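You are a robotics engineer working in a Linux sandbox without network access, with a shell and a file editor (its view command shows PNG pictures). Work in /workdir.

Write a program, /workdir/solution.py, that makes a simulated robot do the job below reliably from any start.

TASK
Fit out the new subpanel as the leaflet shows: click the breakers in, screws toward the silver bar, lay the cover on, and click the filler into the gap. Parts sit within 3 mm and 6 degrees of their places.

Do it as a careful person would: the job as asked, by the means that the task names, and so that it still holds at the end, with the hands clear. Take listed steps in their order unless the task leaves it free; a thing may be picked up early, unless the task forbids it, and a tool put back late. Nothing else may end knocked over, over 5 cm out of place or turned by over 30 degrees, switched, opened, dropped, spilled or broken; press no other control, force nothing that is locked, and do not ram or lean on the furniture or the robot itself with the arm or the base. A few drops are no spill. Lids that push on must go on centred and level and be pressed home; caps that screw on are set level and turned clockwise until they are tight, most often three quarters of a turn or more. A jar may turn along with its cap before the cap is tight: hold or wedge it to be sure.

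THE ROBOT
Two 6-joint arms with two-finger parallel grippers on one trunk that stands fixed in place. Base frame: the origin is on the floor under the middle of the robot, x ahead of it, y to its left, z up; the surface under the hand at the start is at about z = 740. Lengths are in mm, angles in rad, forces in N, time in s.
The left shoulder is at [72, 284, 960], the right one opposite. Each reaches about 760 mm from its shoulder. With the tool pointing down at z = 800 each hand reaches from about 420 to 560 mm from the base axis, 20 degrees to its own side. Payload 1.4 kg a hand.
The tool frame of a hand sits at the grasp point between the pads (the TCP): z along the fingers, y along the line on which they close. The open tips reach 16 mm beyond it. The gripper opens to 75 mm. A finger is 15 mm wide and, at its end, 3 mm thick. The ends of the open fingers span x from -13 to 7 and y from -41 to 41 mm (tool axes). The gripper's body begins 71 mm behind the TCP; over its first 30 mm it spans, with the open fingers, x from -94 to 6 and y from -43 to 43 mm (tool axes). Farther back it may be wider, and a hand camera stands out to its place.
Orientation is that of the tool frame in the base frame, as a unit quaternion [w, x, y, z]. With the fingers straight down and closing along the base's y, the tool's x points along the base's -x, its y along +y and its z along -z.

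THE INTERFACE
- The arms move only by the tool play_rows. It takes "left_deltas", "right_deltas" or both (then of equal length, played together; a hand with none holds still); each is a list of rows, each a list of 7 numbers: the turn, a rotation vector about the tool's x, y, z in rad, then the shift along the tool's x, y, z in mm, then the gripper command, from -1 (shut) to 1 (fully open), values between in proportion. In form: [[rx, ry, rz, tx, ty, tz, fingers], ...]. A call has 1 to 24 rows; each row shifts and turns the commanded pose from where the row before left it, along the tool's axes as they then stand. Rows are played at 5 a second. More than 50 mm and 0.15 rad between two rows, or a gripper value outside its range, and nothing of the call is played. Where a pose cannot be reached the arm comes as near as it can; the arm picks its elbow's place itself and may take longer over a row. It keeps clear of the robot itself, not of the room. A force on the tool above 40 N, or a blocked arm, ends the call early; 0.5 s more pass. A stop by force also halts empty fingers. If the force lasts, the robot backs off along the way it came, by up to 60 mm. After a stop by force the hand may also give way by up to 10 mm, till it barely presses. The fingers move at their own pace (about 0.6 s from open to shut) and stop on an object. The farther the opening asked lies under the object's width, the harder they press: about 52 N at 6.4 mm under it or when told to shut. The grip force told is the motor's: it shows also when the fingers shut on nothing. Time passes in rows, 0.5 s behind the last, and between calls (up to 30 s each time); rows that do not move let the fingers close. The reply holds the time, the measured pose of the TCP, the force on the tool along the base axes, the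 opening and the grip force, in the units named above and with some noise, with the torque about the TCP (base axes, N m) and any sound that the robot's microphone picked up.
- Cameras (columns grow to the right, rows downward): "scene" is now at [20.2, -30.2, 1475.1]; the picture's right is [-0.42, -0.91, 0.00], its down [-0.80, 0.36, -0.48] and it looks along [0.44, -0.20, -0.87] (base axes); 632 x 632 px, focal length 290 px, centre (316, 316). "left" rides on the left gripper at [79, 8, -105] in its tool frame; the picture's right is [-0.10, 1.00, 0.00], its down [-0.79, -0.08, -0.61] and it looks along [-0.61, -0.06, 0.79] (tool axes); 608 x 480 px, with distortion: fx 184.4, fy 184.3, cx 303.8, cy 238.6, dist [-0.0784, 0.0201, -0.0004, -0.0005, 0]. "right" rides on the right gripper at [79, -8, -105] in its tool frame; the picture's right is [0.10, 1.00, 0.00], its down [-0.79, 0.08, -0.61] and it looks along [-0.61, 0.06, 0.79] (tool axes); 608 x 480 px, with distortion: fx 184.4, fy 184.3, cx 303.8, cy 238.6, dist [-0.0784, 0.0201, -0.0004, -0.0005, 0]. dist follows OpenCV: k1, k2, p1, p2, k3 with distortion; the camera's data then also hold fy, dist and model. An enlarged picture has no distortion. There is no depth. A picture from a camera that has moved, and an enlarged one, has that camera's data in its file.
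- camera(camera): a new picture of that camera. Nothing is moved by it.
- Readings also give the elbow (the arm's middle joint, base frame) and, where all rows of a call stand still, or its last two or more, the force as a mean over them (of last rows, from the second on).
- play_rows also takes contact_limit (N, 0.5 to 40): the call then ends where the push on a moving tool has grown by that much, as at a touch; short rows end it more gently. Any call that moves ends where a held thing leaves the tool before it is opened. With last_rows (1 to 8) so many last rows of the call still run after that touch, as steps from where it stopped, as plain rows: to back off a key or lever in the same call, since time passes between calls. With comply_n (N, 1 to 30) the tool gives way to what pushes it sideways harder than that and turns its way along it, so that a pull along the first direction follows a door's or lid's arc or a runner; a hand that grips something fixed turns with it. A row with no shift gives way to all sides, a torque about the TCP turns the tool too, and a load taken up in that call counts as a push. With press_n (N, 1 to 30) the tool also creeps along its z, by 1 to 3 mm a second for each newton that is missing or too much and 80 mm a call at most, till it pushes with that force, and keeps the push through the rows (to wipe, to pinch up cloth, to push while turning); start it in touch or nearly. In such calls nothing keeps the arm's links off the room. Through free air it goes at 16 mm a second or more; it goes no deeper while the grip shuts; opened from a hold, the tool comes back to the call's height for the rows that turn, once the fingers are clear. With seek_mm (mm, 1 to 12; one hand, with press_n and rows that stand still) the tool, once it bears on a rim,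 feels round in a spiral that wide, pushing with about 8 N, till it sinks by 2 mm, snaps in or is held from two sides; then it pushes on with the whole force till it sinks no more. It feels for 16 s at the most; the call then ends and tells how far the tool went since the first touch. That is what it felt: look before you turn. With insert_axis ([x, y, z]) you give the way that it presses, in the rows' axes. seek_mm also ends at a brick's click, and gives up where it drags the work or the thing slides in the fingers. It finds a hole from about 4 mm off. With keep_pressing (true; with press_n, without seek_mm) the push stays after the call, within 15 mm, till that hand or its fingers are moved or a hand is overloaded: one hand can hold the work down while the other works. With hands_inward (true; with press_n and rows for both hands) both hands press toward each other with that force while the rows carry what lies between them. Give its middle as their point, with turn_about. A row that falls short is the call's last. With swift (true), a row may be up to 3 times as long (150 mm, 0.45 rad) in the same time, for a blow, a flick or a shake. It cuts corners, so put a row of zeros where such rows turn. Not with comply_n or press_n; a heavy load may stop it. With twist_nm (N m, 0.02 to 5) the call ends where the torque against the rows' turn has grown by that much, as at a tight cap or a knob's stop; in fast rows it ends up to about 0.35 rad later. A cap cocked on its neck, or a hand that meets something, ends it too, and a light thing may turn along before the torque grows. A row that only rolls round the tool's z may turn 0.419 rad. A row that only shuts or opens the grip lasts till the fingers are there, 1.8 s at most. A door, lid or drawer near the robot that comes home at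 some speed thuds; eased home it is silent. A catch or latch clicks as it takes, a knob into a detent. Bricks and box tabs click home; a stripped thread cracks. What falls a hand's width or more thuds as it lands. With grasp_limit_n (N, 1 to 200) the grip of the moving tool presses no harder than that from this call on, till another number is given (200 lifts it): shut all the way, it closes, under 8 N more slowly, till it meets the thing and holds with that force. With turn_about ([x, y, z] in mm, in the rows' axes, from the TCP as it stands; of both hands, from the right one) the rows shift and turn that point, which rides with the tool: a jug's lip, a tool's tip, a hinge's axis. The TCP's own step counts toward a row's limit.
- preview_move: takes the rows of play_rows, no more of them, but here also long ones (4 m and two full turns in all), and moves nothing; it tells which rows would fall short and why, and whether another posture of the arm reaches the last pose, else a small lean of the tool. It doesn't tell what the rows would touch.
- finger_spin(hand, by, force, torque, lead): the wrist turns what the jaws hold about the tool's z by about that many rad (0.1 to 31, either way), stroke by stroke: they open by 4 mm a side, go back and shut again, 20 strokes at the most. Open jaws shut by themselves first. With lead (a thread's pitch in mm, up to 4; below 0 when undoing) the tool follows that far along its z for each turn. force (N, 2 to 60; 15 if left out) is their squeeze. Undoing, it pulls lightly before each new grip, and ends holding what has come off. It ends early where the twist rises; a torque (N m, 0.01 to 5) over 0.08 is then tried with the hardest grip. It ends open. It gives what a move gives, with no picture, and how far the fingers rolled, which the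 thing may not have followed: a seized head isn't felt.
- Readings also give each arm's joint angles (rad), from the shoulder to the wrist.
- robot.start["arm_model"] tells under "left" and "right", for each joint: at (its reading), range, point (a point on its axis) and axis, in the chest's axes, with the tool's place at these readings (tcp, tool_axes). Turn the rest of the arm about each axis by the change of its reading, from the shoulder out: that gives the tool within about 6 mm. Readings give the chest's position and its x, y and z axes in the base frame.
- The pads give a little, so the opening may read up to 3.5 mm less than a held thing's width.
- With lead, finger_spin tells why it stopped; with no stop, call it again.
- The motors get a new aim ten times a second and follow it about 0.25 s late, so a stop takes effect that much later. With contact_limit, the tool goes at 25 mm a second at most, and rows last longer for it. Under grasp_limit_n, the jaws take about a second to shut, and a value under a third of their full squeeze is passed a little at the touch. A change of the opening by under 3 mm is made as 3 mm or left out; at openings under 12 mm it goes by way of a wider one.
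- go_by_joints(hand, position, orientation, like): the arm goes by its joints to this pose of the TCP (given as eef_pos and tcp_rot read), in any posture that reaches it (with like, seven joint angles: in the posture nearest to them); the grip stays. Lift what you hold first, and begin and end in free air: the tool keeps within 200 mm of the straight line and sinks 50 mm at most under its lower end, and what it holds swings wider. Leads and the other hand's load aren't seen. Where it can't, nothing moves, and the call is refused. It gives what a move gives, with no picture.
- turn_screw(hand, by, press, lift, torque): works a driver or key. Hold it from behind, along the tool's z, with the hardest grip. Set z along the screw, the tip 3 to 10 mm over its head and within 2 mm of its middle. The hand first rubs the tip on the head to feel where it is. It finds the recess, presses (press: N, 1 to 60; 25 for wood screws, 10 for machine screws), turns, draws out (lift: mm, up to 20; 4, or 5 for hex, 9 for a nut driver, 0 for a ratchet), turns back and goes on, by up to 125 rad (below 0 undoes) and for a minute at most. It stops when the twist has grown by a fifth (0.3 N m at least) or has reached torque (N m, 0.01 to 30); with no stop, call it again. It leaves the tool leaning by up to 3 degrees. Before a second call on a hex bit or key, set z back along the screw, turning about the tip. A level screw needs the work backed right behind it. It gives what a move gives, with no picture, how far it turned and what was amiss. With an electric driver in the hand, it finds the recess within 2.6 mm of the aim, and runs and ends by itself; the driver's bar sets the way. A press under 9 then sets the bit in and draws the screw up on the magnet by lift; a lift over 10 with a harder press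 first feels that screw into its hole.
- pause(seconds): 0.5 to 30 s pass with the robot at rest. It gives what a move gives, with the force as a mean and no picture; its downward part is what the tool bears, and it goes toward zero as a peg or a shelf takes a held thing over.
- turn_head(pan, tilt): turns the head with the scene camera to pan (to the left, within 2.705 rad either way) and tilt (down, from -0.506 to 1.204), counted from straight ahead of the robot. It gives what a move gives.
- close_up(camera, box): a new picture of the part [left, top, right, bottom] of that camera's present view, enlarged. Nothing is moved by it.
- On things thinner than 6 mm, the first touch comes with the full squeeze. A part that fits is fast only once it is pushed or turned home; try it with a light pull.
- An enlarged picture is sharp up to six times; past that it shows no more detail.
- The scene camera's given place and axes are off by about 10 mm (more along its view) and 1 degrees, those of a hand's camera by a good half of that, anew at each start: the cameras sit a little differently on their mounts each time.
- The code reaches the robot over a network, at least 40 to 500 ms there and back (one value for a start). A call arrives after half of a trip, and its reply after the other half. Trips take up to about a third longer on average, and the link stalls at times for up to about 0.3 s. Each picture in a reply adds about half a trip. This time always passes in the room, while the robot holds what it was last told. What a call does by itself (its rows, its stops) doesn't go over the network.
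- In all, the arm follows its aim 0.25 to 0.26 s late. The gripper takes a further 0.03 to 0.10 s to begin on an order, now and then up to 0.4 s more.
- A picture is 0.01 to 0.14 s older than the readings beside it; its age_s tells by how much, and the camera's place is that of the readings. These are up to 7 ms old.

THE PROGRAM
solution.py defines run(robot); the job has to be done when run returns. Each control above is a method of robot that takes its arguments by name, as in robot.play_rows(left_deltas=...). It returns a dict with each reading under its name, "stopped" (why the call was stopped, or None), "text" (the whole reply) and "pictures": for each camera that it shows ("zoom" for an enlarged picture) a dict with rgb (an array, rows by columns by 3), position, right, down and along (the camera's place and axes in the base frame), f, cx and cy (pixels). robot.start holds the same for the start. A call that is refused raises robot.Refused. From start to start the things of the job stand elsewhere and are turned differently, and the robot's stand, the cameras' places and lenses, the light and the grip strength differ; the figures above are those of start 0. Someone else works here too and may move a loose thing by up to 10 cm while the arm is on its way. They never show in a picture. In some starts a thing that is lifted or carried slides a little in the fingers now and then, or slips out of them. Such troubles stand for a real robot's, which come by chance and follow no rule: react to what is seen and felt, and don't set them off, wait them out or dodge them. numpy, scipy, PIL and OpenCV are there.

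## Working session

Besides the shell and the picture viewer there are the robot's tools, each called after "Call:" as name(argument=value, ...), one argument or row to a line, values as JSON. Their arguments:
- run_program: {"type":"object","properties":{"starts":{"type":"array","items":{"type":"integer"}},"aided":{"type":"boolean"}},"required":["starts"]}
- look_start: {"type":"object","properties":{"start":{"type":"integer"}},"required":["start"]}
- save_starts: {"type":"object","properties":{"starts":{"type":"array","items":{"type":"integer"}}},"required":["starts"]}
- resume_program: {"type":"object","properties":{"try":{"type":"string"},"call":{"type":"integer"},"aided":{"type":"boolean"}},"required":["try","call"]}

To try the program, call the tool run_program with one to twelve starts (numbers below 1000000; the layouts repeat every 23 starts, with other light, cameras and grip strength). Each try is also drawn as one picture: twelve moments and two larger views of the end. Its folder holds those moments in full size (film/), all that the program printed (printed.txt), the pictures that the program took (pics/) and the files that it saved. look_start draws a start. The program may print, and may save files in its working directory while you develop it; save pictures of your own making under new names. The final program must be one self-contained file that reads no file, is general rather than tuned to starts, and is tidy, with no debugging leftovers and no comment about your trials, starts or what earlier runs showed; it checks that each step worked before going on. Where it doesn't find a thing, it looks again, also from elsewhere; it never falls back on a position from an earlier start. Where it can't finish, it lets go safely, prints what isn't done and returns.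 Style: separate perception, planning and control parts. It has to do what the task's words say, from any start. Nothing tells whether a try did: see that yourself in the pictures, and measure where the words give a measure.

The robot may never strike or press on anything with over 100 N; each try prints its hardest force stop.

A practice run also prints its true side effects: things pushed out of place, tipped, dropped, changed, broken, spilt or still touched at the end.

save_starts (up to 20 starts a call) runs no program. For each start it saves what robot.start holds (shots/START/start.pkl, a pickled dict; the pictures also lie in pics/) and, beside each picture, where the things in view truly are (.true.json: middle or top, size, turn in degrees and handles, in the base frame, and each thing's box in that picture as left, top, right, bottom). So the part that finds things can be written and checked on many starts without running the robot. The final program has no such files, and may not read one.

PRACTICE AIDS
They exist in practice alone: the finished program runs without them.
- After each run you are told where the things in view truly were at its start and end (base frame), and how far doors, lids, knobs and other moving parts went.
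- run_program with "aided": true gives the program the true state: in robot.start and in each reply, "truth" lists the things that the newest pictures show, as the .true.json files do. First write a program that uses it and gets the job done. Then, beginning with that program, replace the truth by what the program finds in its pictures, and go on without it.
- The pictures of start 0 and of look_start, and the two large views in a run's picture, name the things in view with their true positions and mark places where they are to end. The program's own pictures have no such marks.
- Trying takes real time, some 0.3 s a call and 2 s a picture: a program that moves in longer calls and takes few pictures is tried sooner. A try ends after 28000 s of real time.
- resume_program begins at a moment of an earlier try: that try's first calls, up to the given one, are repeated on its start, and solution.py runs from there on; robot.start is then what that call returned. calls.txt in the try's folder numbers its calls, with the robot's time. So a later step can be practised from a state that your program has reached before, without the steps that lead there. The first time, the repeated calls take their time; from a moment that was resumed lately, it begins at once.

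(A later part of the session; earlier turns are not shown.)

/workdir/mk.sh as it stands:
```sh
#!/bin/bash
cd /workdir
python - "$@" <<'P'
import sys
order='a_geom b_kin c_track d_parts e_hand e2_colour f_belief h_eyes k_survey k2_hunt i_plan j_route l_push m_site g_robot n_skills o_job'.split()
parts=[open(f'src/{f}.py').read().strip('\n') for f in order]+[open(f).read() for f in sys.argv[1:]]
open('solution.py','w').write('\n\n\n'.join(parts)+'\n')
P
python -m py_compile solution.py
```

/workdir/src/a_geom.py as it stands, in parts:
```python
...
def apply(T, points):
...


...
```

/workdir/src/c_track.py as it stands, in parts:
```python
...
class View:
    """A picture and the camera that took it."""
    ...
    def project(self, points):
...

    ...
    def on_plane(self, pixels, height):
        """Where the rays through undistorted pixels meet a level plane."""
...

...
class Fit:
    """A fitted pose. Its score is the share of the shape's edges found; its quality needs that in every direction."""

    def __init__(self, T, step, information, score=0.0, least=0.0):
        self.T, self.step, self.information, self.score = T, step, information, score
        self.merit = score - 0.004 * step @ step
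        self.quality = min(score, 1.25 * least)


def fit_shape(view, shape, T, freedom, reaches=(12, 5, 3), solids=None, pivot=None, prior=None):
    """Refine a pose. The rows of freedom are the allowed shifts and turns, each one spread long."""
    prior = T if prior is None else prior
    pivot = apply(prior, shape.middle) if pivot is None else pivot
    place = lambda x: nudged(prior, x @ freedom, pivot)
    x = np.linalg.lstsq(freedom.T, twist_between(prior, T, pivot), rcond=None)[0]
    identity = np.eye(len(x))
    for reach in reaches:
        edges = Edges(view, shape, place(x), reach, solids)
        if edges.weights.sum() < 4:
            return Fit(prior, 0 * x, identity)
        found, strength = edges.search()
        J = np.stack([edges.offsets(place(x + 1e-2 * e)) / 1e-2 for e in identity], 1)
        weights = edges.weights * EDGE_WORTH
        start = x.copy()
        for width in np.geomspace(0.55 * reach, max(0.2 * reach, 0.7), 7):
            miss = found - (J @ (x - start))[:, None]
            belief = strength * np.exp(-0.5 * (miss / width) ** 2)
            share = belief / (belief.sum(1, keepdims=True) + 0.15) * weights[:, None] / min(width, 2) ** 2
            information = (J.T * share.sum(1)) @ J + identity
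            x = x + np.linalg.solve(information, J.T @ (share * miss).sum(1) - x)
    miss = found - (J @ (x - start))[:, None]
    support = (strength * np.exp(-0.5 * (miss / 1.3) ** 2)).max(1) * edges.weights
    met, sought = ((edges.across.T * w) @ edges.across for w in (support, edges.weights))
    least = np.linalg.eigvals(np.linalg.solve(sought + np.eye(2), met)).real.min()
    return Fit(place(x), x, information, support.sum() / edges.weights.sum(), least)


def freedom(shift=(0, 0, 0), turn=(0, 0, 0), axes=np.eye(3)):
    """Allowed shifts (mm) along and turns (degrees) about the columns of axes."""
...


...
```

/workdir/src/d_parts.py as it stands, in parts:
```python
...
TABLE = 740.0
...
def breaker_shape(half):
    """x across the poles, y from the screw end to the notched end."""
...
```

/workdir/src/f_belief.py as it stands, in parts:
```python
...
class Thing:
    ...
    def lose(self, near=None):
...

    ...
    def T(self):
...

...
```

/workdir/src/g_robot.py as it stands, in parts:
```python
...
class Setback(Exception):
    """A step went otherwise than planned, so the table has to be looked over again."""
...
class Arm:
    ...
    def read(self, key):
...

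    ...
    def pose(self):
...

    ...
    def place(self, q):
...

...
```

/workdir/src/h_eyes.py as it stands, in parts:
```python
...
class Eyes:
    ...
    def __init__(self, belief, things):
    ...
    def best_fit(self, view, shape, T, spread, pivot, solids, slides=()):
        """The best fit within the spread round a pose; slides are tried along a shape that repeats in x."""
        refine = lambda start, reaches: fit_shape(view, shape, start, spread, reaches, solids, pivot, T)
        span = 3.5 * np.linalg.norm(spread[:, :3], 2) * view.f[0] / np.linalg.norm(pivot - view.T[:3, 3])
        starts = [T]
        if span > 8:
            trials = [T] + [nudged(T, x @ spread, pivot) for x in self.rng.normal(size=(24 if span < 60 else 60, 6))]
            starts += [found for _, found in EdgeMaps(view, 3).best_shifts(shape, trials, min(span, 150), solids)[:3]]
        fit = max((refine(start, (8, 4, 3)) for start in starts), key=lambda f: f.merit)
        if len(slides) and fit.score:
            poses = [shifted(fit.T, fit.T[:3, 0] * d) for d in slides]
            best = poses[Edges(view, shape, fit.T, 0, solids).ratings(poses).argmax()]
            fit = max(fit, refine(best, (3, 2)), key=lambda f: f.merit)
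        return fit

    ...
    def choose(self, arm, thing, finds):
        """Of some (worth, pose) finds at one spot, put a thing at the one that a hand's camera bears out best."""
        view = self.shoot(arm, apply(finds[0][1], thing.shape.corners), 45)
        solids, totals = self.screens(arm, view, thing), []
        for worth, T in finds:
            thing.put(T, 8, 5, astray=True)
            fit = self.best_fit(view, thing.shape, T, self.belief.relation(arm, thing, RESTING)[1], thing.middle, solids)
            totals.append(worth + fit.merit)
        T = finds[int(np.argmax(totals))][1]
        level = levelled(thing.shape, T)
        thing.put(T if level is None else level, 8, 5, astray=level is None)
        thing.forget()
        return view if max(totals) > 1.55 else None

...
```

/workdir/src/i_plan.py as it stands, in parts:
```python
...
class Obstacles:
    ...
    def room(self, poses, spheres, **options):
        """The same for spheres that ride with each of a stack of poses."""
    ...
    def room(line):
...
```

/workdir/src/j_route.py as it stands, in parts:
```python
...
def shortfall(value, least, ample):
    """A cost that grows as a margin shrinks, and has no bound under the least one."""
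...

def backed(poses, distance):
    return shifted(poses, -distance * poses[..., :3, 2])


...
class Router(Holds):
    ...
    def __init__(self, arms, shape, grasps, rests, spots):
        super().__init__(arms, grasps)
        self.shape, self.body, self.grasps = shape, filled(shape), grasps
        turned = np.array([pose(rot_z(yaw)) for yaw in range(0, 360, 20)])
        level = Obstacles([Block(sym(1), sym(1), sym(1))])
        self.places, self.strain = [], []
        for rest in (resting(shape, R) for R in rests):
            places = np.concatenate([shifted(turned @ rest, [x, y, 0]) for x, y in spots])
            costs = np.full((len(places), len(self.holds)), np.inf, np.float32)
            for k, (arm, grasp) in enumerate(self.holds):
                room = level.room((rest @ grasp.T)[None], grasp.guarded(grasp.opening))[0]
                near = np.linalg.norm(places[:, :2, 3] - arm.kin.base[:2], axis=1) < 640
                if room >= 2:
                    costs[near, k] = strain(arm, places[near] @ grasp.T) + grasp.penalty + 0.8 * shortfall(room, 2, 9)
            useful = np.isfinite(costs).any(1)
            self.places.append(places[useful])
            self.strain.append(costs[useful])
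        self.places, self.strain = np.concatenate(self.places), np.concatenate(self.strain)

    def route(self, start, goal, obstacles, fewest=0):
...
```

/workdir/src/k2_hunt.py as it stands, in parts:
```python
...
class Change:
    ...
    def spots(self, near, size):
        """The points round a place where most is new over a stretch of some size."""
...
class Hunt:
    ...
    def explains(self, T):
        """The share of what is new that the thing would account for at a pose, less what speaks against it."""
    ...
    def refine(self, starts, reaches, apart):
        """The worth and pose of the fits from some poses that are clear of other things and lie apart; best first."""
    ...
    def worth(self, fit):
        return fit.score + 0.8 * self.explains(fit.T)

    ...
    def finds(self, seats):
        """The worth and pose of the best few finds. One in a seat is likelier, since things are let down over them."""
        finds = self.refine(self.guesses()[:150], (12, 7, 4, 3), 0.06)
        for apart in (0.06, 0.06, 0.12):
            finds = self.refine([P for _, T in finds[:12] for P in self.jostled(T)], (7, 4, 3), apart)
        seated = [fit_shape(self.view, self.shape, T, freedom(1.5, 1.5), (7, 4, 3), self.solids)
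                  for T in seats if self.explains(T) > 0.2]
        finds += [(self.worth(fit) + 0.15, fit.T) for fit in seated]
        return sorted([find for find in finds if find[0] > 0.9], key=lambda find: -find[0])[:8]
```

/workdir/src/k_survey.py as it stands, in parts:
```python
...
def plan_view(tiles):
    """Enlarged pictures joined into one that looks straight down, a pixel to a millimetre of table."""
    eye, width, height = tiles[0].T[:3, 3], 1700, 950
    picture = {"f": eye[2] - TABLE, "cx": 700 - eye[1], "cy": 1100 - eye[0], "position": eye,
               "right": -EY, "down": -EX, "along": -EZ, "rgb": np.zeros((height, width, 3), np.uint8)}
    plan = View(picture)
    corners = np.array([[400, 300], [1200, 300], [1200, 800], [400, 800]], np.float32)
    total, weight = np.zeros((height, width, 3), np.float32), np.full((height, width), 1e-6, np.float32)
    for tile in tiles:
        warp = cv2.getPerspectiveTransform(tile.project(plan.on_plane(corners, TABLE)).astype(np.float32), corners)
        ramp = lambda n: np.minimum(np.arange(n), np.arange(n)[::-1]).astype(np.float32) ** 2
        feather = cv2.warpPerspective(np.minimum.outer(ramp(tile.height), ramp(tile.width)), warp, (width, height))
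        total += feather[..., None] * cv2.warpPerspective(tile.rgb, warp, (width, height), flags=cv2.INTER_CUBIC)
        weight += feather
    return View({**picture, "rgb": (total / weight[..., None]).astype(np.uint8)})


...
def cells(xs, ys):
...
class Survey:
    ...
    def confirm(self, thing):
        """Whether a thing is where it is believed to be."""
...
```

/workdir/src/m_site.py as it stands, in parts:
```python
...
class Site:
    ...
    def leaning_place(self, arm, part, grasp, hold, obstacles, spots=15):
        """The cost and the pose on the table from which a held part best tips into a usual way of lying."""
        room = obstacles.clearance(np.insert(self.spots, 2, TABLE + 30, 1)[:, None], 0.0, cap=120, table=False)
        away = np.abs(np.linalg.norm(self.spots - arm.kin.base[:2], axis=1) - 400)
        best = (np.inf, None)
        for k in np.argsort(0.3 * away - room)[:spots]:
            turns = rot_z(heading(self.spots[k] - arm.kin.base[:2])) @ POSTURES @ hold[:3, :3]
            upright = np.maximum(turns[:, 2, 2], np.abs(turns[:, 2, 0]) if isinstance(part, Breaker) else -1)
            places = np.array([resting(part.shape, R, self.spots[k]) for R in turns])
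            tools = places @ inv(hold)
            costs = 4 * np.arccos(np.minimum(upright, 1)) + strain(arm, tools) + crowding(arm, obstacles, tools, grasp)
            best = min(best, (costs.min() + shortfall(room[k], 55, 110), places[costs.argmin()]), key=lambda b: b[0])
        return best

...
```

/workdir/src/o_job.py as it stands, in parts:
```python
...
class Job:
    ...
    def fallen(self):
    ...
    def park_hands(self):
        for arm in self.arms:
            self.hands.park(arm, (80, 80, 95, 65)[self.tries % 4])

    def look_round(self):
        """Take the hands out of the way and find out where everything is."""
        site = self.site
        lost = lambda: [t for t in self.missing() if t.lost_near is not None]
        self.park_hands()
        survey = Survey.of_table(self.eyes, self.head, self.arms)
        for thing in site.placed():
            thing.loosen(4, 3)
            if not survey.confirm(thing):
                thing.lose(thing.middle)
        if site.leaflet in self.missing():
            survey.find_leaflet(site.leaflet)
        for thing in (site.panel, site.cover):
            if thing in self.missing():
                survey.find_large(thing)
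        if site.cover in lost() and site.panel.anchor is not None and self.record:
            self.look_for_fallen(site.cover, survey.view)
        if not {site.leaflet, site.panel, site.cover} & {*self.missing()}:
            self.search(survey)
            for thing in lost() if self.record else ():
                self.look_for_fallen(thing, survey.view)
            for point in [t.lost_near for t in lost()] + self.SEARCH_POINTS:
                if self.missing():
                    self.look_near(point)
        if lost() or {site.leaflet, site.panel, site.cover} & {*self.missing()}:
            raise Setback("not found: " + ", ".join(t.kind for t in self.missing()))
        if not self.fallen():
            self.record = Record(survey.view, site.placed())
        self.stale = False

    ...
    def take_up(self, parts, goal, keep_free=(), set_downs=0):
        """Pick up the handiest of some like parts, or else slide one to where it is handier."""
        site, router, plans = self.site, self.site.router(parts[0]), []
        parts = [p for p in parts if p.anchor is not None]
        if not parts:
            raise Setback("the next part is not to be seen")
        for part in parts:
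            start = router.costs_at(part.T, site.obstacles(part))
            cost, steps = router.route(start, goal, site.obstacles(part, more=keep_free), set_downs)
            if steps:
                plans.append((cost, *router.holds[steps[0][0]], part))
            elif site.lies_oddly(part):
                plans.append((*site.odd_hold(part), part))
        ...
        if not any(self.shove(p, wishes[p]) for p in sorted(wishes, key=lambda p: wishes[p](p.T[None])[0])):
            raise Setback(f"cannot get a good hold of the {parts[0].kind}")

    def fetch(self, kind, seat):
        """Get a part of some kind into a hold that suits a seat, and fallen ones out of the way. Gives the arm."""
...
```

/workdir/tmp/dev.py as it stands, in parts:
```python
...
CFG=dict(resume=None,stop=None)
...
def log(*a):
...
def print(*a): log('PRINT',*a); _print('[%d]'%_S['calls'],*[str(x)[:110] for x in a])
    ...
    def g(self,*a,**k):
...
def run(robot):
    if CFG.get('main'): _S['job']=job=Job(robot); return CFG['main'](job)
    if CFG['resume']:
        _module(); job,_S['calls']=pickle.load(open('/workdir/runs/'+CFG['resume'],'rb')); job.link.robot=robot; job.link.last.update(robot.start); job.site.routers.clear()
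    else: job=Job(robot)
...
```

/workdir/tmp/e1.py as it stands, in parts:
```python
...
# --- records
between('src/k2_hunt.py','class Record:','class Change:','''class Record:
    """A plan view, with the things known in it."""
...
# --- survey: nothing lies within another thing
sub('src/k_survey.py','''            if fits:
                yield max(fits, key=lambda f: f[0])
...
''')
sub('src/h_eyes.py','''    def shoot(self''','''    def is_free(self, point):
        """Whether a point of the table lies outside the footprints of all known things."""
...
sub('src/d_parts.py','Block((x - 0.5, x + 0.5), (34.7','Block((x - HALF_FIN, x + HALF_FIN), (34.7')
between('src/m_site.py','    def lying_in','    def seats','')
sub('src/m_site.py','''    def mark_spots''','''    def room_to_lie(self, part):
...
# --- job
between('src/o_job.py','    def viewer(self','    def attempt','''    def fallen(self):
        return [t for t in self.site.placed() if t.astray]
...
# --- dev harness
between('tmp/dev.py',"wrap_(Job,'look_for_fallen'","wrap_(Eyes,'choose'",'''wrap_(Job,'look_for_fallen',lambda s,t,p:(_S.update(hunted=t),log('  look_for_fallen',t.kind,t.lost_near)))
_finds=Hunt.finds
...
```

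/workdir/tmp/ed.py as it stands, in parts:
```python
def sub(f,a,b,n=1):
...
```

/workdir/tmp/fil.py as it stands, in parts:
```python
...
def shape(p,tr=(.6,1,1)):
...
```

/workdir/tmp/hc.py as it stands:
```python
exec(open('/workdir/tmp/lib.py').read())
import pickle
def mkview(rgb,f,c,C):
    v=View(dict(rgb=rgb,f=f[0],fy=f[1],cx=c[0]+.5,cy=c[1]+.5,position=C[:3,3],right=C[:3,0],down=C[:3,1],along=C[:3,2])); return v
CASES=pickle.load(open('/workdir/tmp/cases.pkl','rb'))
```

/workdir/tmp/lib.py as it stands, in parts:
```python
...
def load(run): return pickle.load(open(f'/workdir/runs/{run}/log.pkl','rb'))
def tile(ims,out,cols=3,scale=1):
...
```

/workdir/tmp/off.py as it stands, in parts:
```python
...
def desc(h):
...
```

View /workdir/tmp/a.png

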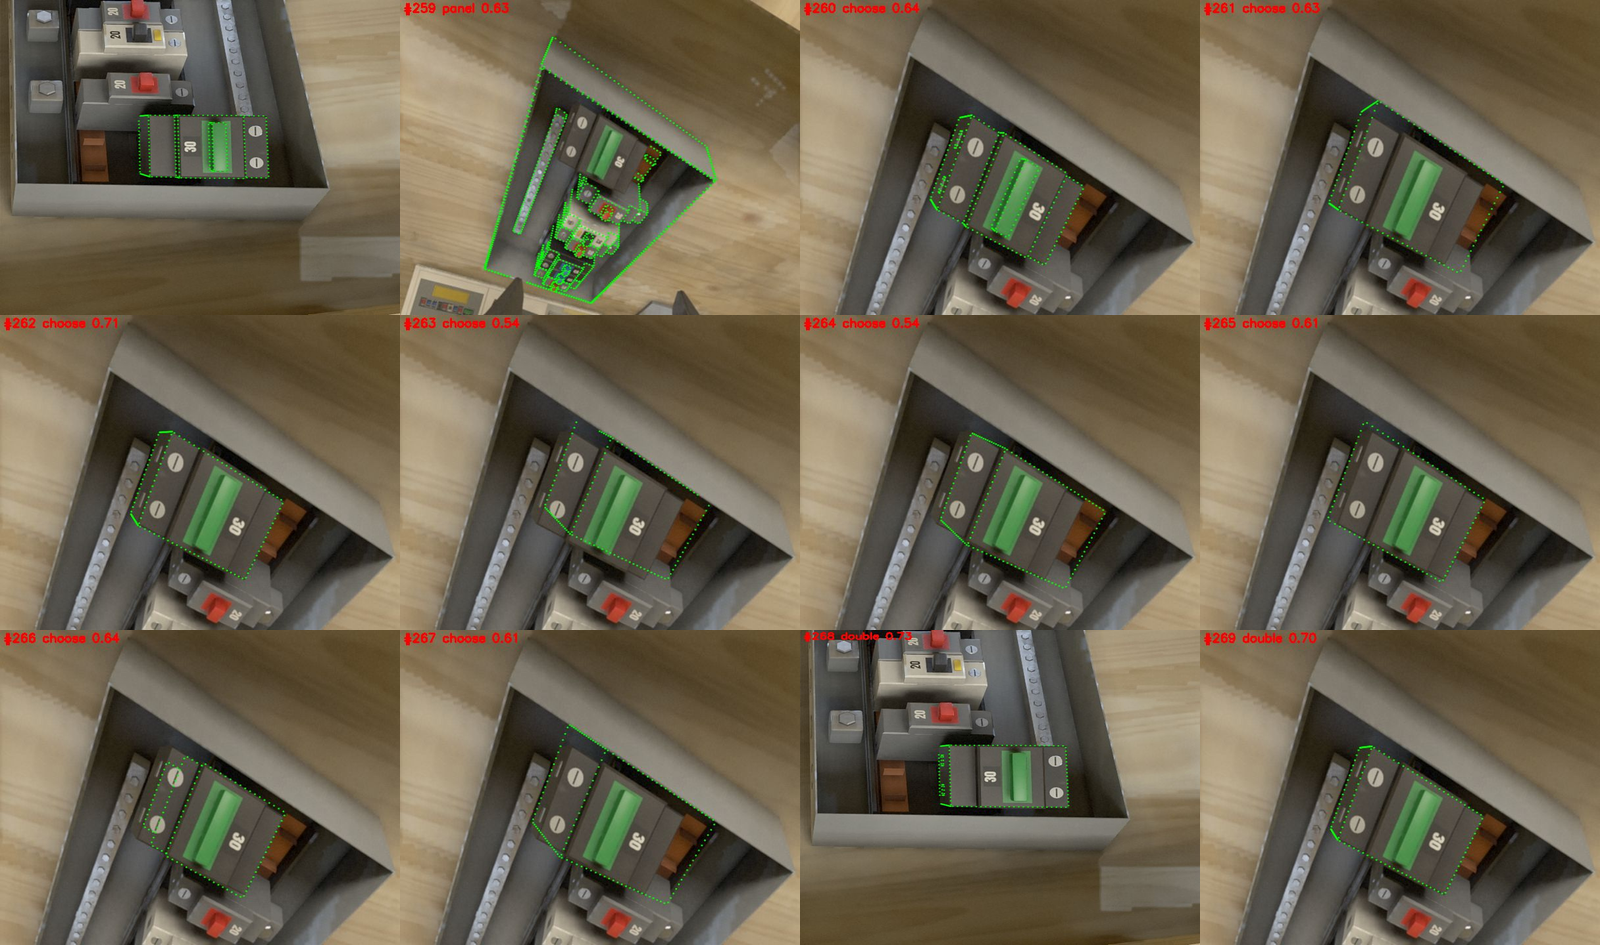

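```bash
cd /workdir; cat tmp/off.py; cat tmp/t7.py; cat tmp/lib.py; cat tmp/ed.py; ls runs/*/h*.pkl | wc -l
```

```text
exec(open('/workdir/tmp/lib.py').read()); exec(open('/workdir/tmp/maps.py').read().split('\n',1)[1].split("if __name__")[0])
def desc(h):
    arm,g=h; d=g.T[:3,2]; return arm.side[0]+('N%+.0f'%np.degrees(np.arctan2(-d[0]-d[1],-d[2])) if g.width<51 else 'H')
def world(n):
    class R: start=pickle.load(open(f'/workdir/shots/{n}/start.pkl','rb'))
    L=Link(R); B=Belief(); arms=[Arm(L,B,h) for h in('left','right')]; S=Site(B,arms); lay=pickle.load(open(f'/workdir/tmp/layout{n}.pkl','rb'))
    for t,(k,T) in zip(S.things,lay): t.put(T,1,1)
    S.mark_spots(); return S
def shove(S,part,wish):
    t0=time.time(); p=S.push_for(part,wish)
    if p is None: print('   NO PUSH',part.kind); return False
    m=part.middle; loc=apply(inv(part.T),apply(p[2][1],PAD)); part.put(p[3]); print('   drag' if p[1] else '   push',part.kind,p[0].side,'at',loc.round(),'elev %.0f'%np.degrees(np.arcsin(-p[2][0][2,2])),m[:2].round(),'->',part.middle[:2].round(),'%.0f'%heading(part.T[:3,0]),'%.1fs'%(time.time()-t0)); return True
def bring(S,parts,goal,tag):
    t0=time.time(); Ro=S.router(parts[0])
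    for k in range(14):
        rs=[(*Ro.route(Ro.costs_at(p.T,S.obstacles(p)),goal,S.obstacles(p)),p) for p in parts]
        c,st,p=min(rs,key=lambda r:r[0])
        if np.isfinite(c): (p.kind in('cover','filler') or c>5) and print(' ',tag,p.kind,'goal %.1f total %.1f'%(goal.min(),c),*[desc(Ro.holds[k]) for k,_ in st],'%.0fs'%(time.time()-t0)); return p,st
        p=min(parts,key=lambda p:S.toward_hands(p)(p.T[None])[0])
        if not shove(S,p,S.toward_hands(p)): break
    print('  FAIL',tag,goal.min()); return p,None
if __name__=='__main__':
  for n in map(int,sys.argv[1:]):
    S=world(n); t0=time.time(); G=S.handy_panel_pose(); print('LAYOUT',n,S.panel.T[:2,3].round(),G[:2,3].round(),'%.0fs'%(time.time()-t0))
    if gap(G,S.panel.T)[0]>1:
        while True:
            lane,way=S.in_the_way(G)
            if not way: break
            p=way[0]; Ro=S.router(p); c,st=Ro.route(Ro.costs_at(p.T,S.obstacles(p)),np.zeros(len(Ro.holds)),S.obstacles(p,more=lane),1)
            if not st: print('  cannot clear',p.kind); S.things.remove(p); continue
            p.put(st[0][1]); print('  clear',p.kind,desc(Ro.holds[st[0][0]]),p.middle.round())
        while gap(G,S.panel.T)[0]>15 and shove(S,S.panel,S.toward_pose(G)): pass
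    for slot in S.slot_order():
        ps=S.loose(LEAFLET[slot]); goal=S.router(ps[0]).costs_at(S.panel.T@breaker_seat(slot),S.obstacles(),80)
        p,st=bring(S,ps,goal,slot); S.attach(p,breaker_seat(slot))
    for p,seat in ((S.cover,COVER_SEAT),(S.filler,FILLER_SEAT)):
        goal=S.router(p).costs_at(S.panel.T@seat,S.obstacles(p),60); bring(S,[p],goal,''); S.attach(p,seat)
exec(open('/workdir/tmp/hc.py').read())
ims=[]; sel=sys.argv[1:]
for d in CASES:
    if sel and d['name'] not in sel: continue
    t0=time.time(); B=Belief(); P=Thing(B,'panel',panel_shape()); recs=[]
    for p,T in zip(d['plans'],d['panels']): P.put(T); recs.append(Record(mkview(*p),[P]))
    ch=Change(*recs,P); G=Breaker(B,d['kind'],breaker_shape(25.2 if d['kind']=='double' else 12.6))
    v=mkview(d['rgb'],d['f'],d['centre'],d['cam']); spots=ch.spots(d['point'],G.shape.size)
    blocks=[Block(*np.stack([lo,hi],1),frame=F) for lo,hi,F in d['blocks']]
    if d['name'] in ('9_275','9_554'): blocks+=[b.moved(P.T@breaker_seat(1.5)) for b in breaker_shape(25.2).blocks]
    if d['name']=='9_554': blocks+=[b.moved(P.T@breaker_seat(3)) for b in breaker_shape(12.6).blocks]
    if d['name']=='8_82': blocks+=[b.moved(P.T@breaker_seat(9)) for b in breaker_shape(12.6).blocks]
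    solids=moved_solids(np.array([b.planes() for b in blocks]),np.eye(4),1.)
    ob=Obstacles([b for b in blocks if b.half[0]!=0.5]); body=filled(G.shape,20)
    h=Hunt(v,ch,spots[0],G,solids,lambda poses:ob.room(poses,body))
    F=h.finds([P.T@breaker_seat(s)@e for s in np.arange(1,11)+(.5 if d['kind']=='double' else 0) for e in (np.eye(4),HALF_TURN)])
    t=min([x for x in d['truth'] if d['kind'].split()[0] in x['name']],key=lambda x:np.linalg.norm(np.array(x['centre'])-spots[0]))
    print(d['name'],'%.0fs'%(time.time()-t0),spots[:,:2].round().tolist(),'true',np.round(t['centre']),t['tilt'])
    for w,T in F[:4]: print('    %.2f'%w,(apply(T,G.shape.middle)-t['centre']).round(),'tilt %.0f'%np.degrees(np.arccos(T[2,2])),end=' |')
    print()
    u,w=v.project(spots[0]).astype(int); u,w=max(u,110),max(w,110)
    ims.append(draw(v,G.shape,F[0][1],solids=solids)[w-110:w+110,u-110:u+110])
tile(ims,'tmp/a.png',5,1.3)
for _f in ('a_geom','b_kin','c_track','d_parts','e_hand','e2_colour','f_belief','h_eyes','k_survey','k2_hunt','i_plan','j_route','l_push','m_site','g_robot','n_skills','o_job'): exec(open(f'/workdir/src/{_f}.py').read())
import pickle,json,time,sys,glob
from PIL import Image
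np.set_printoptions(precision=2,suppress=True,linewidth=200)
def quat_R(q): return Rotation.from_quat([q[1],q[2],q[3],q[0]]).as_matrix()
def load(run): return pickle.load(open(f'/workdir/runs/{run}/log.pkl','rb'))
def tile(ims,out,cols=3,scale=1):
    H=max(i.shape[0] for i in ims);W=max(i.shape[1] for i in ims);rows=(len(ims)+cols-1)//cols
    M=np.zeros((H*rows,W*min(cols,len(ims)),3),np.uint8)
    for k,i in enumerate(ims): M[(k//cols)*H:(k//cols)*H+i.shape[0],(k%cols)*W:(k%cols)*W+i.shape[1]]=i
    if scale!=1: M=cv2.resize(M,None,fx=scale,fy=scale,interpolation=cv2.INTER_AREA)
    Image.fromarray(M).save(out)
def gam(im,g=.6): return (255*(im/255.)**g).astype(np.uint8)
def draw(view,shape,T,im=None,col=(0,255,0),solids=None,scale=1,g=.7):
    if im is None: im=cv2.resize(gam(view.rgb,g),None,fx=scale,fy=scale,interpolation=cv2.INTER_CUBIC)
    e=Edges(view,shape,T,3,solids)
    for p in e.pixels: cv2.circle(im,tuple(np.round(((p+.5)*scale-.5)*16).astype(int)),10,col,-1,cv2.LINE_AA,4)
    return im
def truth_pose(t): return pose(rot_z(t['yaw']),[t['centre'][0],t['centre'][1],740])
def calibrate(view,mount,opening):
    v=view; v.T=mount; sh=finger_outline(opening); em=EdgeMaps(v,3)
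    c=em.best_shifts(sh,[pose(None,mount[:3,2]*d) for d in range(-15,16,3)],70)
    f=max((fit_shape(v,sh,T,freedom(5,.5),(8,4,3),pivot=mount[:3,3],prior=np.eye(4)) for s,T in c[:3]),key=lambda f:f.score)
    return inv(f.T)@mount,f.score
def sub(f,a,b,n=1):
    f='/workdir/'+f
    s=open(f).read(); assert a in s,(f,a); open(f,'w').write(s.replace(a,b,n))
def between(f,a,b,new):
    f='/workdir/'+f
    s=open(f).read(); i=s.index(a); j=len(s) if b is None else s.index(b,i+1); open(f,'w').write(s[:i]+new+s[j:])
89
```

```bash
cd /workdir; python - <<'P'
exec(open('tmp/ed.py').read())
sub('src/c_track.py','''    def __init__(self, T, step, information, score=0.0, least=0.0):
        self.T, self.step, self.information, self.score = T, step, information, score
''','''    def __init__(self, T, step, information, found=0.0, sought=1.0, least=0.0):
        self.T, self.step, self.information = T, step, information
        self.found, self.sought, self.score = found, sought, found / sought
''')
sub('src/c_track.py','''        self.merit = score - 0.004 * step @ step
        self.quality = min(score, 1.25 * least)''','''        self.merit = self.score - 0.004 * step @ step
        self.quality = min(self.score, 1.25 * least)''')
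sub('src/c_track.py','Fit(place(x), x, information, support.sum() / edges.weights.sum(), least)','Fit(place(x), x, information, support.sum(), edges.weights.sum(), least)')
sub('src/h_eyes.py','''        fit = max((refine(start, (8, 4, 3)) for start in starts), key=lambda f: f.merit)
''','''        fits = [refine(start, (8, 4, 3)) for start in starts]
        fit = max((f for f in fits if f.sought > 0.35 * max(g.sought for g in fits)), key=lambda f: f.merit)
''')
sub('src/k_survey.py','''    corners = np.array([[400, 300], [1200, 300], [1200, 800], [400, 800]], np.float32)
''','')
sub('src/k_survey.py','''        warp = cv2.getPerspectiveTransform(tile.project(plan.on_plane(corners, TABLE)).astype(np.float32), corners)
''','''        corners = np.float32(tile.centre + cells((-100, 100), (-100, 100)))
        warp = cv2.getPerspectiveTransform(corners, np.float32(plan.project(tile.on_plane(corners, TABLE))))
''')
P
cat > tmp/t8.py <<'P'
exec(open('/workdir/tmp/lib.py').read())
def mkview(rgb,f,c,T):
    return View(dict(rgb=rgb,f=f[0],fy=f[1],cx=c[0]+.5,cy=c[1]+.5,position=T[:3,3],right=T[:3,0],down=T[:3,1],along=T[:3,2]))
for fn in sorted(glob.glob('runs/035*/h*.pkl')):
    d=pickle.load(open(fn,'rb'))
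    if not d['found']: continue
    v=mkview(d['rgb'],d['f'],d['centre'],d['cam']); sh=breaker_shape(25.2 if d['kind']=='double' else 12.6)
    t=min(d['truth'],key=lambda x:np.linalg.norm(np.array(x['centre'])-d['spot']))
    F=[(w,T,fit_shape(v,sh,T,freedom(.5,.5),(3,),d['solids'])) for w,T in d['found']]; m=max(f.found for _,_,f in F)
    print(fn[9:],'t%.0f'%t['tilt'],*['| %.2f %.2f t%.0f d%.0f'%(w,f.found/m,np.degrees(np.arccos(T[2,2])),np.linalg.norm(apply(T,sh.middle)-t['centre'])) for w,T,f in F[:6]])
P
python tmp/t8.py
```

```text
start3/h016.pkl t12 | 1.39 1.00 t11 d10 | 1.28 0.54 t104 d22 | 1.26 0.83 t3 d9 | 1.25 0.56 t95 d10 | 1.25 0.55 t92 d12 | 1.24 0.54 t121 d17
start3/h061.pkl t134 | 1.31 0.85 t139 d5 | 1.26 0.83 t139 d15 | 1.25 0.89 t137 d16 | 1.24 0.93 t105 d13 | 1.23 0.84 t123 d16 | 1.17 0.59 t151 d19
start3/h119.pkl t91 | 1.34 1.00 t92 d6 | 1.24 0.64 t95 d17 | 1.22 0.66 t96 d21 | 1.22 0.87 t90 d11 | 1.17 0.77 t85 d32 | 1.16 0.62 t99 d8
start3/h183.pkl t0 | 1.43 0.96 t1 d6 | 1.38 0.80 t1 d6 | 1.31 1.00 t157 d29 | 1.29 1.00 t1 d8 | 1.29 0.78 t177 d15 | 1.28 0.82 t158 d16
start5/h025.pkl t0 | 1.40 0.95 t2 d4 | 1.32 1.00 t2 d11 | 1.27 0.80 t2 d4 | 1.17 0.59 t103 d13 | 1.16 0.50 t75 d16 | 1.15 0.56 t101 d4
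start5/h109.pkl t91 | 1.28 1.00 t90 d6 | 1.02 0.62 t144 d24 | 1.01 0.57 t151 d32 | 0.99 0.63 t106 d5 | 0.97 0.52 t154 d49 | 0.96 0.57 t137 d10
start5/h208.pkl t90 | 0.95 1.00 t80 d171 | 0.94 0.98 t81 d162 | 0.94 0.76 t81 d207 | 0.93 0.71 t85 d199 | 0.93 0.74 t79 d190 | 0.92 0.88 t74 d208
start5/h217.pkl t90 | 1.05 0.89 t164 d241 | 1.05 0.85 t164 d243 | 1.04 0.88 t163 d253 | 1.04 0.84 t168 d262 | 1.03 0.80 t166 d249 | 1.02 1.00 t19 d247
start5/h258.pkl t27 | 1.32 1.00 t28 d5 | 1.30 0.57 t146 d22 | 1.29 0.66 t153 d30 | 1.28 0.60 t148 d27 | 1.28 0.53 t146 d9 | 1.26 0.58 t156 d11
start8/h018.pkl t90 | 1.38 1.00 t88 d9 | 1.26 0.70 t93 d10 | 1.14 0.65 t88 d13 | 1.10 0.59 t142 d12 | 1.10 0.62 t150 d22 | 1.07 0.49 t152 d33
start8/h059.pkl t0 | 1.50 0.71 t1 d9 | 1.40 1.00 t2 d12 | 1.37 0.62 t2 d9 | 1.27 0.62 t117 d34 | 1.24 0.64 t118 d49 | 1.24 0.50 t122 d35
start8/h091.pkl t165 | 1.12 1.00 t166 d7
start8/h116.pkl t0 | 1.44 0.77 t0 d9 | 1.37 1.00 t1 d11 | 1.33 0.71 t1 d9 | 1.23 0.75 t120 d17 | 1.17 0.60 t125 d9 | 1.17 0.59 t126 d22
start8/h154.pkl t90 | 1.33 1.00 t88 d9 | 1.18 0.76 t100 d12 | 1.14 0.50 t103 d44 | 1.12 0.68 t100 d35 | 1.11 0.69 t125 d20 | 1.10 0.66 t134 d26
start8/h198.pkl t75 | 1.31 1.00 t76 d9 | 1.15 0.61 t135 d18 | 1.13 0.63 t86 d9 | 1.11 0.58 t130 d23 | 1.10 0.57 t132 d10 | 1.10 0.54 t132 d37
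start9/h044.pkl t71 | 1.36 0.77 t157 d12 | 1.35 0.79 t165 d21 | 1.35 0.78 t110 d37 | 1.33 0.64 t168 d14 | 1.33 1.00 t71 d10 | 1.33 0.76 t167 d11
start9/h080.pkl t73 | 1.31 0.94 t74 d14 | 1.31 1.00 t74 d11 | 1.27 0.70 t159 d10 | 1.26 0.70 t169 d15 | 1.25 0.69 t92 d39 | 1.24 0.88 t60 d16
start9/h114.pkl t80 | 1.44 1.00 t78 d10 | 1.31 0.49 t74 d33 | 1.29 0.49 t59 d40 | 1.29 0.58 t81 d17 | 1.27 0.66 t77 d13 | 1.15 0.60 t81 d42
start9/h163.pkl t88 | 1.16 1.00 t88 d11 | 1.00 0.69 t90 d13 | 0.98 0.69 t93 d21 | 0.97 0.56 t130 d19 | 0.95 0.46 t124 d51 | 0.94 0.48 t129 d9
start9/h224.pkl t16 | 1.14 1.00 t16 d10 | 1.01 0.82 t17 d17 | 0.99 0.72 t17 d18 | 0.90 0.66 t24 d13 | 0.90 0.60 t164 d19
```

```bash
cd /workdir; sed -i 's/f.found\/m,/f.found\/sh.trust.sum(),/; s/F\[:6\]/F[:3]/' tmp/t8.py; python tmp/t8.py | cut -c1-110
```

```text
start3/h016.pkl t12 | 1.39 0.44 t11 d10 | 1.28 0.24 t104 d22 | 1.26 0.37 t3 d9
start3/h061.pkl t134 | 1.31 0.20 t139 d5 | 1.26 0.19 t139 d15 | 1.25 0.20 t137 d16
start3/h119.pkl t91 | 1.34 0.36 t92 d6 | 1.24 0.23 t95 d17 | 1.22 0.24 t96 d21
start3/h183.pkl t0 | 1.43 0.26 t1 d6 | 1.38 0.21 t1 d6 | 1.31 0.27 t157 d29
start5/h025.pkl t0 | 1.40 0.43 t2 d4 | 1.32 0.45 t2 d11 | 1.27 0.36 t2 d4
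start5/h109.pkl t91 | 1.28 0.42 t90 d6 | 1.02 0.26 t144 d24 | 1.01 0.24 t151 d32
start5/h208.pkl t90 | 0.95 0.14 t80 d171 | 0.94 0.14 t81 d162 | 0.94 0.11 t81 d207
start5/h217.pkl t90 | 1.05 0.07 t164 d241 | 1.05 0.06 t164 d243 | 1.04 0.07 t163 d253
start5/h258.pkl t27 | 1.32 0.32 t28 d5 | 1.30 0.18 t146 d22 | 1.29 0.21 t153 d30
start8/h018.pkl t90 | 1.38 0.44 t88 d9 | 1.26 0.31 t93 d10 | 1.14 0.29 t88 d13
start8/h059.pkl t0 | 1.50 0.27 t1 d9 | 1.40 0.37 t2 d12 | 1.37 0.23 t2 d9
start8/h091.pkl t165 | 1.12 0.37 t166 d7
start8/h116.pkl t0 | 1.44 0.32 t0 d9 | 1.37 0.42 t1 d11 | 1.33 0.30 t1 d9
start8/h154.pkl t90 | 1.33 0.45 t88 d9 | 1.18 0.34 t100 d12 | 1.14 0.23 t103 d44
start8/h198.pkl t75 | 1.31 0.44 t76 d9 | 1.15 0.27 t135 d18 | 1.13 0.28 t86 d9
start9/h044.pkl t71 | 1.36 0.30 t157 d12 | 1.35 0.30 t165 d21 | 1.35 0.30 t110 d37
start9/h080.pkl t73 | 1.31 0.36 t74 d14 | 1.31 0.38 t74 d11 | 1.27 0.27 t159 d10
start9/h114.pkl t80 | 1.44 0.41 t78 d10 | 1.31 0.20 t74 d33 | 1.29 0.20 t59 d40
start9/h163.pkl t88 | 1.16 0.33 t88 d11 | 1.00 0.23 t90 d13 | 0.98 0.22 t93 d21
start9/h224.pkl t16 | 1.14 0.38 t16 d10 | 1.01 0.31 t17 d17 | 0.99 0.27 t17 d18
```

```bash
cd /workdir; python - <<'P'
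exec(open('tmp/ed.py').read())
sub('src/c_track.py','''    """A fitted pose. Its score is the share of the shape's edges found; its quality needs that in every direction."""''',
'''    """A fitted pose, with the shares of the shape's edges that were sought and found. Quality needs them in every direction."""''')
sub('src/c_track.py','''    return Fit(place(x), x, information, support.sum(), edges.weights.sum(), least)''',
'''    return Fit(place(x), x, information, support.sum() / shape.trust.sum(), edges.weights.sum() / shape.trust.sum(), least)''')
sub('src/c_track.py','''found=0.0, sought=1.0, least=0.0''','''found=0.0, sought=1e-6, least=0.0''')
sub('src/k2_hunt.py','return fit.score + 0.8 * self.explains(fit.T)','return fit.score + fit.found + 0.8 * self.explains(fit.T)')
sub('src/k2_hunt.py','find[0] > 0.9','find[0] > 1.15')
sub('src/h_eyes.py','totals.append(worth + fit.merit)','totals.append(worth + fit.merit + fit.found)')
sub('src/h_eyes.py','max(totals) > 1.55','max(totals) > 2.0')
sub('src/o_job.py','(80, 80, 95, 65)[self.tries % 4]','(80, 80, 100)[self.tries % 3]')
sub('src/o_job.py','''            if not survey.confirm(thing):
                thing.lose(thing.middle)
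''','''            hidden = thing is site.panel and site.cover in lost() + self.fallen()
            if not survey.confirm(thing) and not hidden:
                thing.lose(thing.middle)
''')
sub('src/j_route.py','''def backed(poses, distance):''','''def brink(points, spots):
    """The cost of working near the near edge or the ends of the area that some spots cover."""
    inset = np.minimum((points - spots.min(0)).min(1), spots[:, 1].max() - points[:, 1])
    return 0.5 * np.clip(1 - inset / 90, 0, 1)


def backed(poses, distance):''')
sub('src/j_route.py','''        self.places, self.strain = np.concatenate(self.places), np.concatenate(self.strain)
''','''        self.places = np.concatenate(self.places)
        self.strain = np.concatenate(self.strain) + brink((self.places @ np.r_[shape.middle, 1])[:, :2], spots)[:, None]
''')
sub('src/m_site.py','''        for k in np.argsort(0.3 * away - room)[:spots]:''','''        for k in np.argsort(0.3 * away + 100 * brink(self.spots, self.spots) - room)[:spots]:''')
sub('src/m_site.py','''(costs.min() + shortfall(room[k], 55, 110), places''','''(costs.min() + shortfall(room[k], 55, 110) + edge[k], places''')
sub('src/m_site.py','''        best = (np.inf, None)
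        for k in np.argsort(0.3 * away + 100 * brink(self.spots, self.spots) - room)[:spots]:''','''        best, edge = (np.inf, None), brink(self.spots, self.spots)
        for k in np.argsort(0.3 * away + 100 * edge - room)[:spots]:''')
sub('tmp/off.py',"if np.isfinite(c): (p.kind in('cover','filler') or c>5) and print(' ',tag,p.kind,'goal %.1f total %.1f'%(goal.min(),c),*[desc(Ro.holds[k]) for k,_ in st]","if np.isfinite(c): print(' ',tag,p.kind,'goal %.1f total %.1f'%(goal.min(),c),*[desc(Ro.holds[k])+('' if P is None else str(apply(P,p.shape.middle)[:2].round().astype(int))) for k,P in st]")
P
(python tmp/off.py 5 > tmp/o5.txt &  python tmp/off.py 3 > tmp/o3.txt; wait); cat tmp/o5.txt tmp/o3.txt; python tmp/t7.py | cut -c1-150
```

```text
LAYOUT 5 [ 455. -227.] [ 455. -227.] 1s
  10 twenty goal 0.0 total 2.9 lH[360  91] lN+45[360  91] rN-58 1s
  9 fifteen goal 0.4 total 2.4 rN+58[ 360 -449] rN-24 1s
  8 fifteen goal 0.4 total 3.6 rH[360  46] lN+45[360  91] rN-58 1s
  6 twenty goal 0.0 total 3.1 lH[360  46] rN+45[ 360 -584] rN+0 2s
  5 ground fault goal 0.4 total 3.5 lH[360  46] lN-45[405  46] rN-12 2s
  4 fifteen goal 0.4 total 4.1 rH[ 360 -584] rN+45[ 360 -584] rN-12 1s
  3 twenty goal 0.4 total 3.7 rH[ 360 -584] rN+45[ 360 -584] rN-12 5s
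  1.5 double goal 0.0 total 2.1 lN+90[360  46] lN+58[360  46] rN+0 0s
   push cover left at [-166.  -92.    9.] elev 46 [776. 146.] -> [763.  95.] -81 0.6s
   push cover left at [-112.   22.   13.] elev 38 [763.  95.] -> [725. 170.] -75 1.0s
   push cover left at [-42.  12.  13.] elev 46 [725. 170.] -> [639. 165.] -69 0.6s
   cover goal 0.7 total 3.0 lN-33[405  91] rN-12 2s
   drag filler right at [-0.  3. 29.] elev 20 [ 723. -606.] -> [ 667. -585.] 54 0.1s
   filler goal 0.5 total 2.7 rN+45[ 360 -584] rN+0 4s
LAYOUT 3 [591. -60.] [471. -60.] 2s
   push panel right at [ -1. -86.  58.] elev 85 [591. -60.] -> [477. -53.] -94 0.1s
  1.5 double goal 0.0 total 1.5 lN+45[360 276] lN-24 0s
  3 twenty goal 0.4 total 3.0 rH[ 360 -309] rN+58 2s
  4 fifteen goal 0.4 total 2.0 rN+45[ 360 -444] rN+35 0s
  5 ground fault goal 0.4 total 2.8 rH[ 360 -444] rN+45 0s
  6 twenty goal 0.4 total 2.9 lN+90[360 186] rN+45 2s
  8 fifteen goal 0.0 total 1.4 rN+45[ 360 -444] rN+24 1s
  9 fifteen goal 0.3 total 3.4 rH[ 360 -444] rN+45[ 360 -444] rN+12 2s
  10 twenty goal 0.3 total 3.6 lH[360 276] lN+45[360 231] rN+52 2s
   push cover left at [51. 18. 14.] elev 38 [789. 340.] -> [717. 295.] 141 0.5s
   push cover left at [120.  21.   9.] elev 70 [717. 295.] -> [635. 331.] 142 0.4s
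   cover goal 0.9 total 3.2 lN+33[495 321] lN-33 1s
   filler goal 0.7 total 0.9 rN-12 0s
3_178 14s [[436.0, 23.0], [580.0, -325.0], [502.0, 65.0]] true [419.  12. 787.] 138
    1.43 [-1.  6.  4.] tilt 139 |    1.36 [11.  6.  5.] tilt 152 |    1.32 [ 5.  7. -5.] tilt 144 |    1.32 [ 4.  6. 17.] tilt 151 |
3_209 14s [[534.0, -40.0], [390.0, -370.0], [456.0, -40.0]] true [499. -60. 776.] 90
    1.58 [-0.  7.  5.] tilt 91 |    1.58 [ 6.  5. -4.] tilt 90 |    1.54 [-7.  7. 15.] tilt 92 |    1.48 [-17.   6.  30.] tilt 92 |
3_260 15s [[508.0, -24.0], [316.0, -282.0], [586.0, -24.0], [262.0, 198.0]] true [499. -39. 795.] 0
    1.58 [-47.  21.  68.] tilt 140 |    1.55 [-38.  21.  55.] tilt 140 |    1.55 [-47.  22.  59.] tilt 147 |    1.52 [ 6.  5. -5.] tilt 117 |
5_24 15s [[590.0, -240.0], [362.0, 60.0], [530.0, -192.0]] true [ 570. -233.  795.] 0
    1.74 [-7.  3.  6.] tilt 2 |    1.72 [-2.  2.  0.] tilt 1 |    1.62 [-13.   6.  14.] tilt 3 |    1.59 [-2.  2.  0.] tilt 1 |
5_132 15s [[597.0, -269.0], [483.0, -539.0], [537.0, -221.0], [333.0, 49.0]] true [ 548. -247.  823.] 11
    1.72 [-4.  1.  2.] tilt 11 |    1.42 [-12.   1.  11.] tilt 16 |    1.40 [-1. -3. -3.] tilt 18 |    1.31 [  8.  -7. -14.] tilt 18 |
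8_18 14s [[477.0, -170.0], [363.0, -350.0], [417.0, -122.0]] true [ 457. -179.  794.] 0
    1.65 [1. 9. 0.] tilt 1 |    1.65 [-3. 11.  6.] tilt 2 |    1.55 [ 1. 10.  0.] tilt 1 |    1.43 [-3. 11.  9.] tilt 117 |
8_82 15s [[373.0, -174.0], [451.0, -168.0]] true [ 381. -186.  776.] 90
    1.74 [-1.  7.  0.] tilt 88 |    1.49 [-2.  8.  4.] tilt 102 |    1.45 [18. 10.  6.] tilt 90 |    1.45 [-6. 11. 15.] tilt 105 |
8_127 15s [[384.0, -211.0]] true [ 372. -214.  801.] 13
    1.70 [-3.  8.  2.] tilt 13 |    1.58 [-12.  12.  20.] tilt 14 |    1.48 [ 0.  7. -1.] tilt 131 |    1.46 [-10.  11.  19.] tilt 132 |
9_275 13s [[464.0, -11.0], [536.0, 19.0]] true [448. -16. 795.] 0
    1.64 [4. 5. 5.] tilt 1 |    1.63 [ 8.  6. -1.] tilt 1 |    1.62 [ 2.  7. 14.] tilt 97 |    1.56 [-24.   5.  25.] tilt 154 |
9_554 14s [[465.0, -40.0], [537.0, -10.0]] true [450. -41. 795.] 0
    1.66 [ 9.  6. -1.] tilt 1 |    1.65 [ 4.  7. 11.] tilt 97 |    1.62 [-5.  5. -2.] tilt 156 |    1.60 [15.  6. -3.] tilt 96 |
```

```bash
cd /workdir; python - <<'P'
exec(open('tmp/ed.py').read())
sub('src/o_job.py','''            raise Setback(f"cannot get a good hold of the {parts[0].kind}")

    def fetch''','''            for part in set(parts) - set(wishes):
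                part.lose(part.middle)
            raise Setback(f"cannot get a good hold of the {parts[0].kind}")

    def fetch''')
sub('tmp/dev.py','''    if CFG['resume']:
''','''    if isinstance(CFG['resume'],list):
        when=lambda p:[float(l.split()[1][:-1]) for l in open('/workdir/runs/'+p.split('/')[0]+'/log.txt') if 'STEP '+p.split('ck_')[1][:-4]+' ' in l][-1]
        CFG['resume']=min(CFG['resume'],key=lambda p:abs(when(p)-robot.start['time']))
    if CFG['resume']:
''')
P
grep STEP runs/035_start[89]/log.txt | grep -E "cover"; rm runs/03[0-4]*/ck_*.pkl 2>/dev/null
cp tmp/cfg_drop.py tmp/cfg.py; echo "CFG.update(resume=['035_start8/ck_lay_cover.pkl','035_start9/ck_lay_cover.pkl'])" >> tmp/cfg.py
cat >> tmp/cfg.py <<'P'
_r=Job.run
def _run(self): self.setbacks=0; _r(self)
Job.run=_run
P
./mk.sh tmp/dev.py tmp/cfg.py
```

```text
runs/035_start8/log.txt:[1562 2109] STEP lay_cover real 1749
runs/035_start9/log.txt:[1259 1896] STEP lay_cover real 1529
```

Call:
resume_program(
  try="035_start9",
  call=1259,
  aided=true,
)

```text
start 9: the program ran to its end; ended at 2090 s after 121 calls; force stops 0; side effects: none; picture: runs/036_start9/film.png
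truly, at the start (base frame, mm): new subpanel middle [595.0, -61.0, 774.0], turned -84.0 degrees; subpanel cover middle [778.0, 352.0, 750.0], turned -7.0 degrees; double breaker middle [430.0, 240.0, 765.0], turned -128.0 degrees; twenty amp breaker middle [346.0, 418.0, 752.0], turned -142.0 degrees; fifteen amp breaker middle [408.0, 20.0, 752.0], turned -87.0 degrees; ground fault breaker middle [672.0, 162.0, 752.0], turned -51.0 degrees; twenty amp breaker middle [488.0, 391.0, 752.0], turned -15.0 degrees; fifteen amp breaker middle [538.0, -533.0, 752.0], turned -131.0 degrees; fifteen amp breaker middle [476.0, -290.0, 752.0], turned -148.0 degrees; twenty amp breaker middle [644.0, -318.0, 752.0], turned 11.0 degrees; filler plate middle [346.0, -350.0, 750.0], turned 127.0 degrees
truly, at the end (base frame, mm): new subpanel middle [435.0, -87.0, 774.0], turned -85.0 degrees; subpanel cover middle [436.0, -86.0, 810.0], turned -85.0 degrees; double breaker middle [441.0, 15.0, 794.0], turned -85.0 degrees; twenty amp breaker middle [444.0, -23.0, 794.0], turned -86.0 degrees; fifteen amp breaker middle [458.0, -175.0, 794.0], turned -85.0 degrees; ground fault breaker middle [449.0, -73.0, 794.0], turned -85.0 degrees; twenty amp breaker middle [451.0, -99.0, 794.0], turned -86.0 degrees; fifteen amp breaker middle [447.0, -48.0, 794.0], turned -85.0 degrees; fifteen amp breaker middle [455.0, -149.0, 794.0], turned -85.0 degrees; twenty amp breaker middle [460.0, -200.0, 794.0], turned -85.0 degrees; filler plate middle [346.0, -350.0, 750.0], turned 127.0 degrees
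[1343] Setback: dropped cover
[1357] Setback: the cover is not where it was
[1369] Setback: not found: panel, cover
[1380] Setback: not found: panel, cover
[1380] Not done, still to go in: cover, filler
[1380] FINISHED real 1272
```

Call:
resume_program(
  try="035_start8",
  call=1562,
  aided=true,
)

```text
start 8: the program ran to its end; ended at 2309 s after 135 calls; force stops 0; side effects: none; picture: runs/037_start8/film.png
truly, at the start (base frame, mm): new subpanel middle [370.0, -201.0, 774.0], turned 5.0 degrees; subpanel cover middle [737.0, 116.0, 750.0], turned 117.0 degrees; double breaker middle [504.0, 211.0, 765.0], turned 52.0 degrees; twenty amp breaker middle [461.0, -16.0, 752.0], turned -45.0 degrees; fifteen amp breaker middle [482.0, -383.0, 752.0], turned 178.0 degrees; ground fault breaker middle [470.0, 60.0, 752.0], turned -21.0 degrees; twenty amp breaker middle [602.0, -258.0, 752.0], turned -110.0 degrees; fifteen amp breaker middle [449.0, -513.0, 752.0], turned -41.0 degrees; fifteen amp breaker middle [297.0, -602.0, 752.0], turned 172.0 degrees; twenty amp breaker middle [367.0, -375.0, 752.0], turned 125.0 degrees; filler plate middle [553.0, -729.0, 750.0], turned -21.0 degrees
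truly, at the end (base frame, mm): new subpanel middle [371.0, -201.0, 774.0], turned 5.0 degrees; subpanel cover middle [370.0, -200.0, 810.0], turned 5.0 degrees; double breaker middle [268.0, -195.0, 794.0], turned 5.0 degrees; twenty amp breaker middle [382.0, -185.0, 794.0], turned 5.0 degrees; fifteen amp breaker middle [331.0, -189.0, 794.0], turned 5.0 degrees; ground fault breaker middle [357.0, -187.0, 794.0], turned 5.0 degrees; twenty amp breaker middle [306.0, -192.0, 794.0], turned 5.0 degrees; fifteen amp breaker middle [432.0, -180.0, 794.0], turned 5.0 degrees; fifteen amp breaker middle [458.0, -178.0, 794.0], turned 6.0 degrees; twenty amp breaker middle [483.0, -176.0, 794.0], turned 5.0 degrees
[1680] Setback: dropped cover
ng.T, spread, thing.middle, solids, slides)
  File "solution.py", line 2761, in best_fit
    pickle.dump(dict(jpg=cv2.imencode('.jpg',view.rgb,[1,95])[1],f=view.f,centre=view.centre,cam=view.T,tool=view.tool,T=fit.T,prior=T,spread=spread,pivot=pivot,solids=solids,tag=_S['tag'],score=fit.score),open('v%03d.pkl'%_S['n'],'wb'))
                                                                                                             ^^^^^^^^^
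AttributeError: 'View' object has no attribute 'tool'
```

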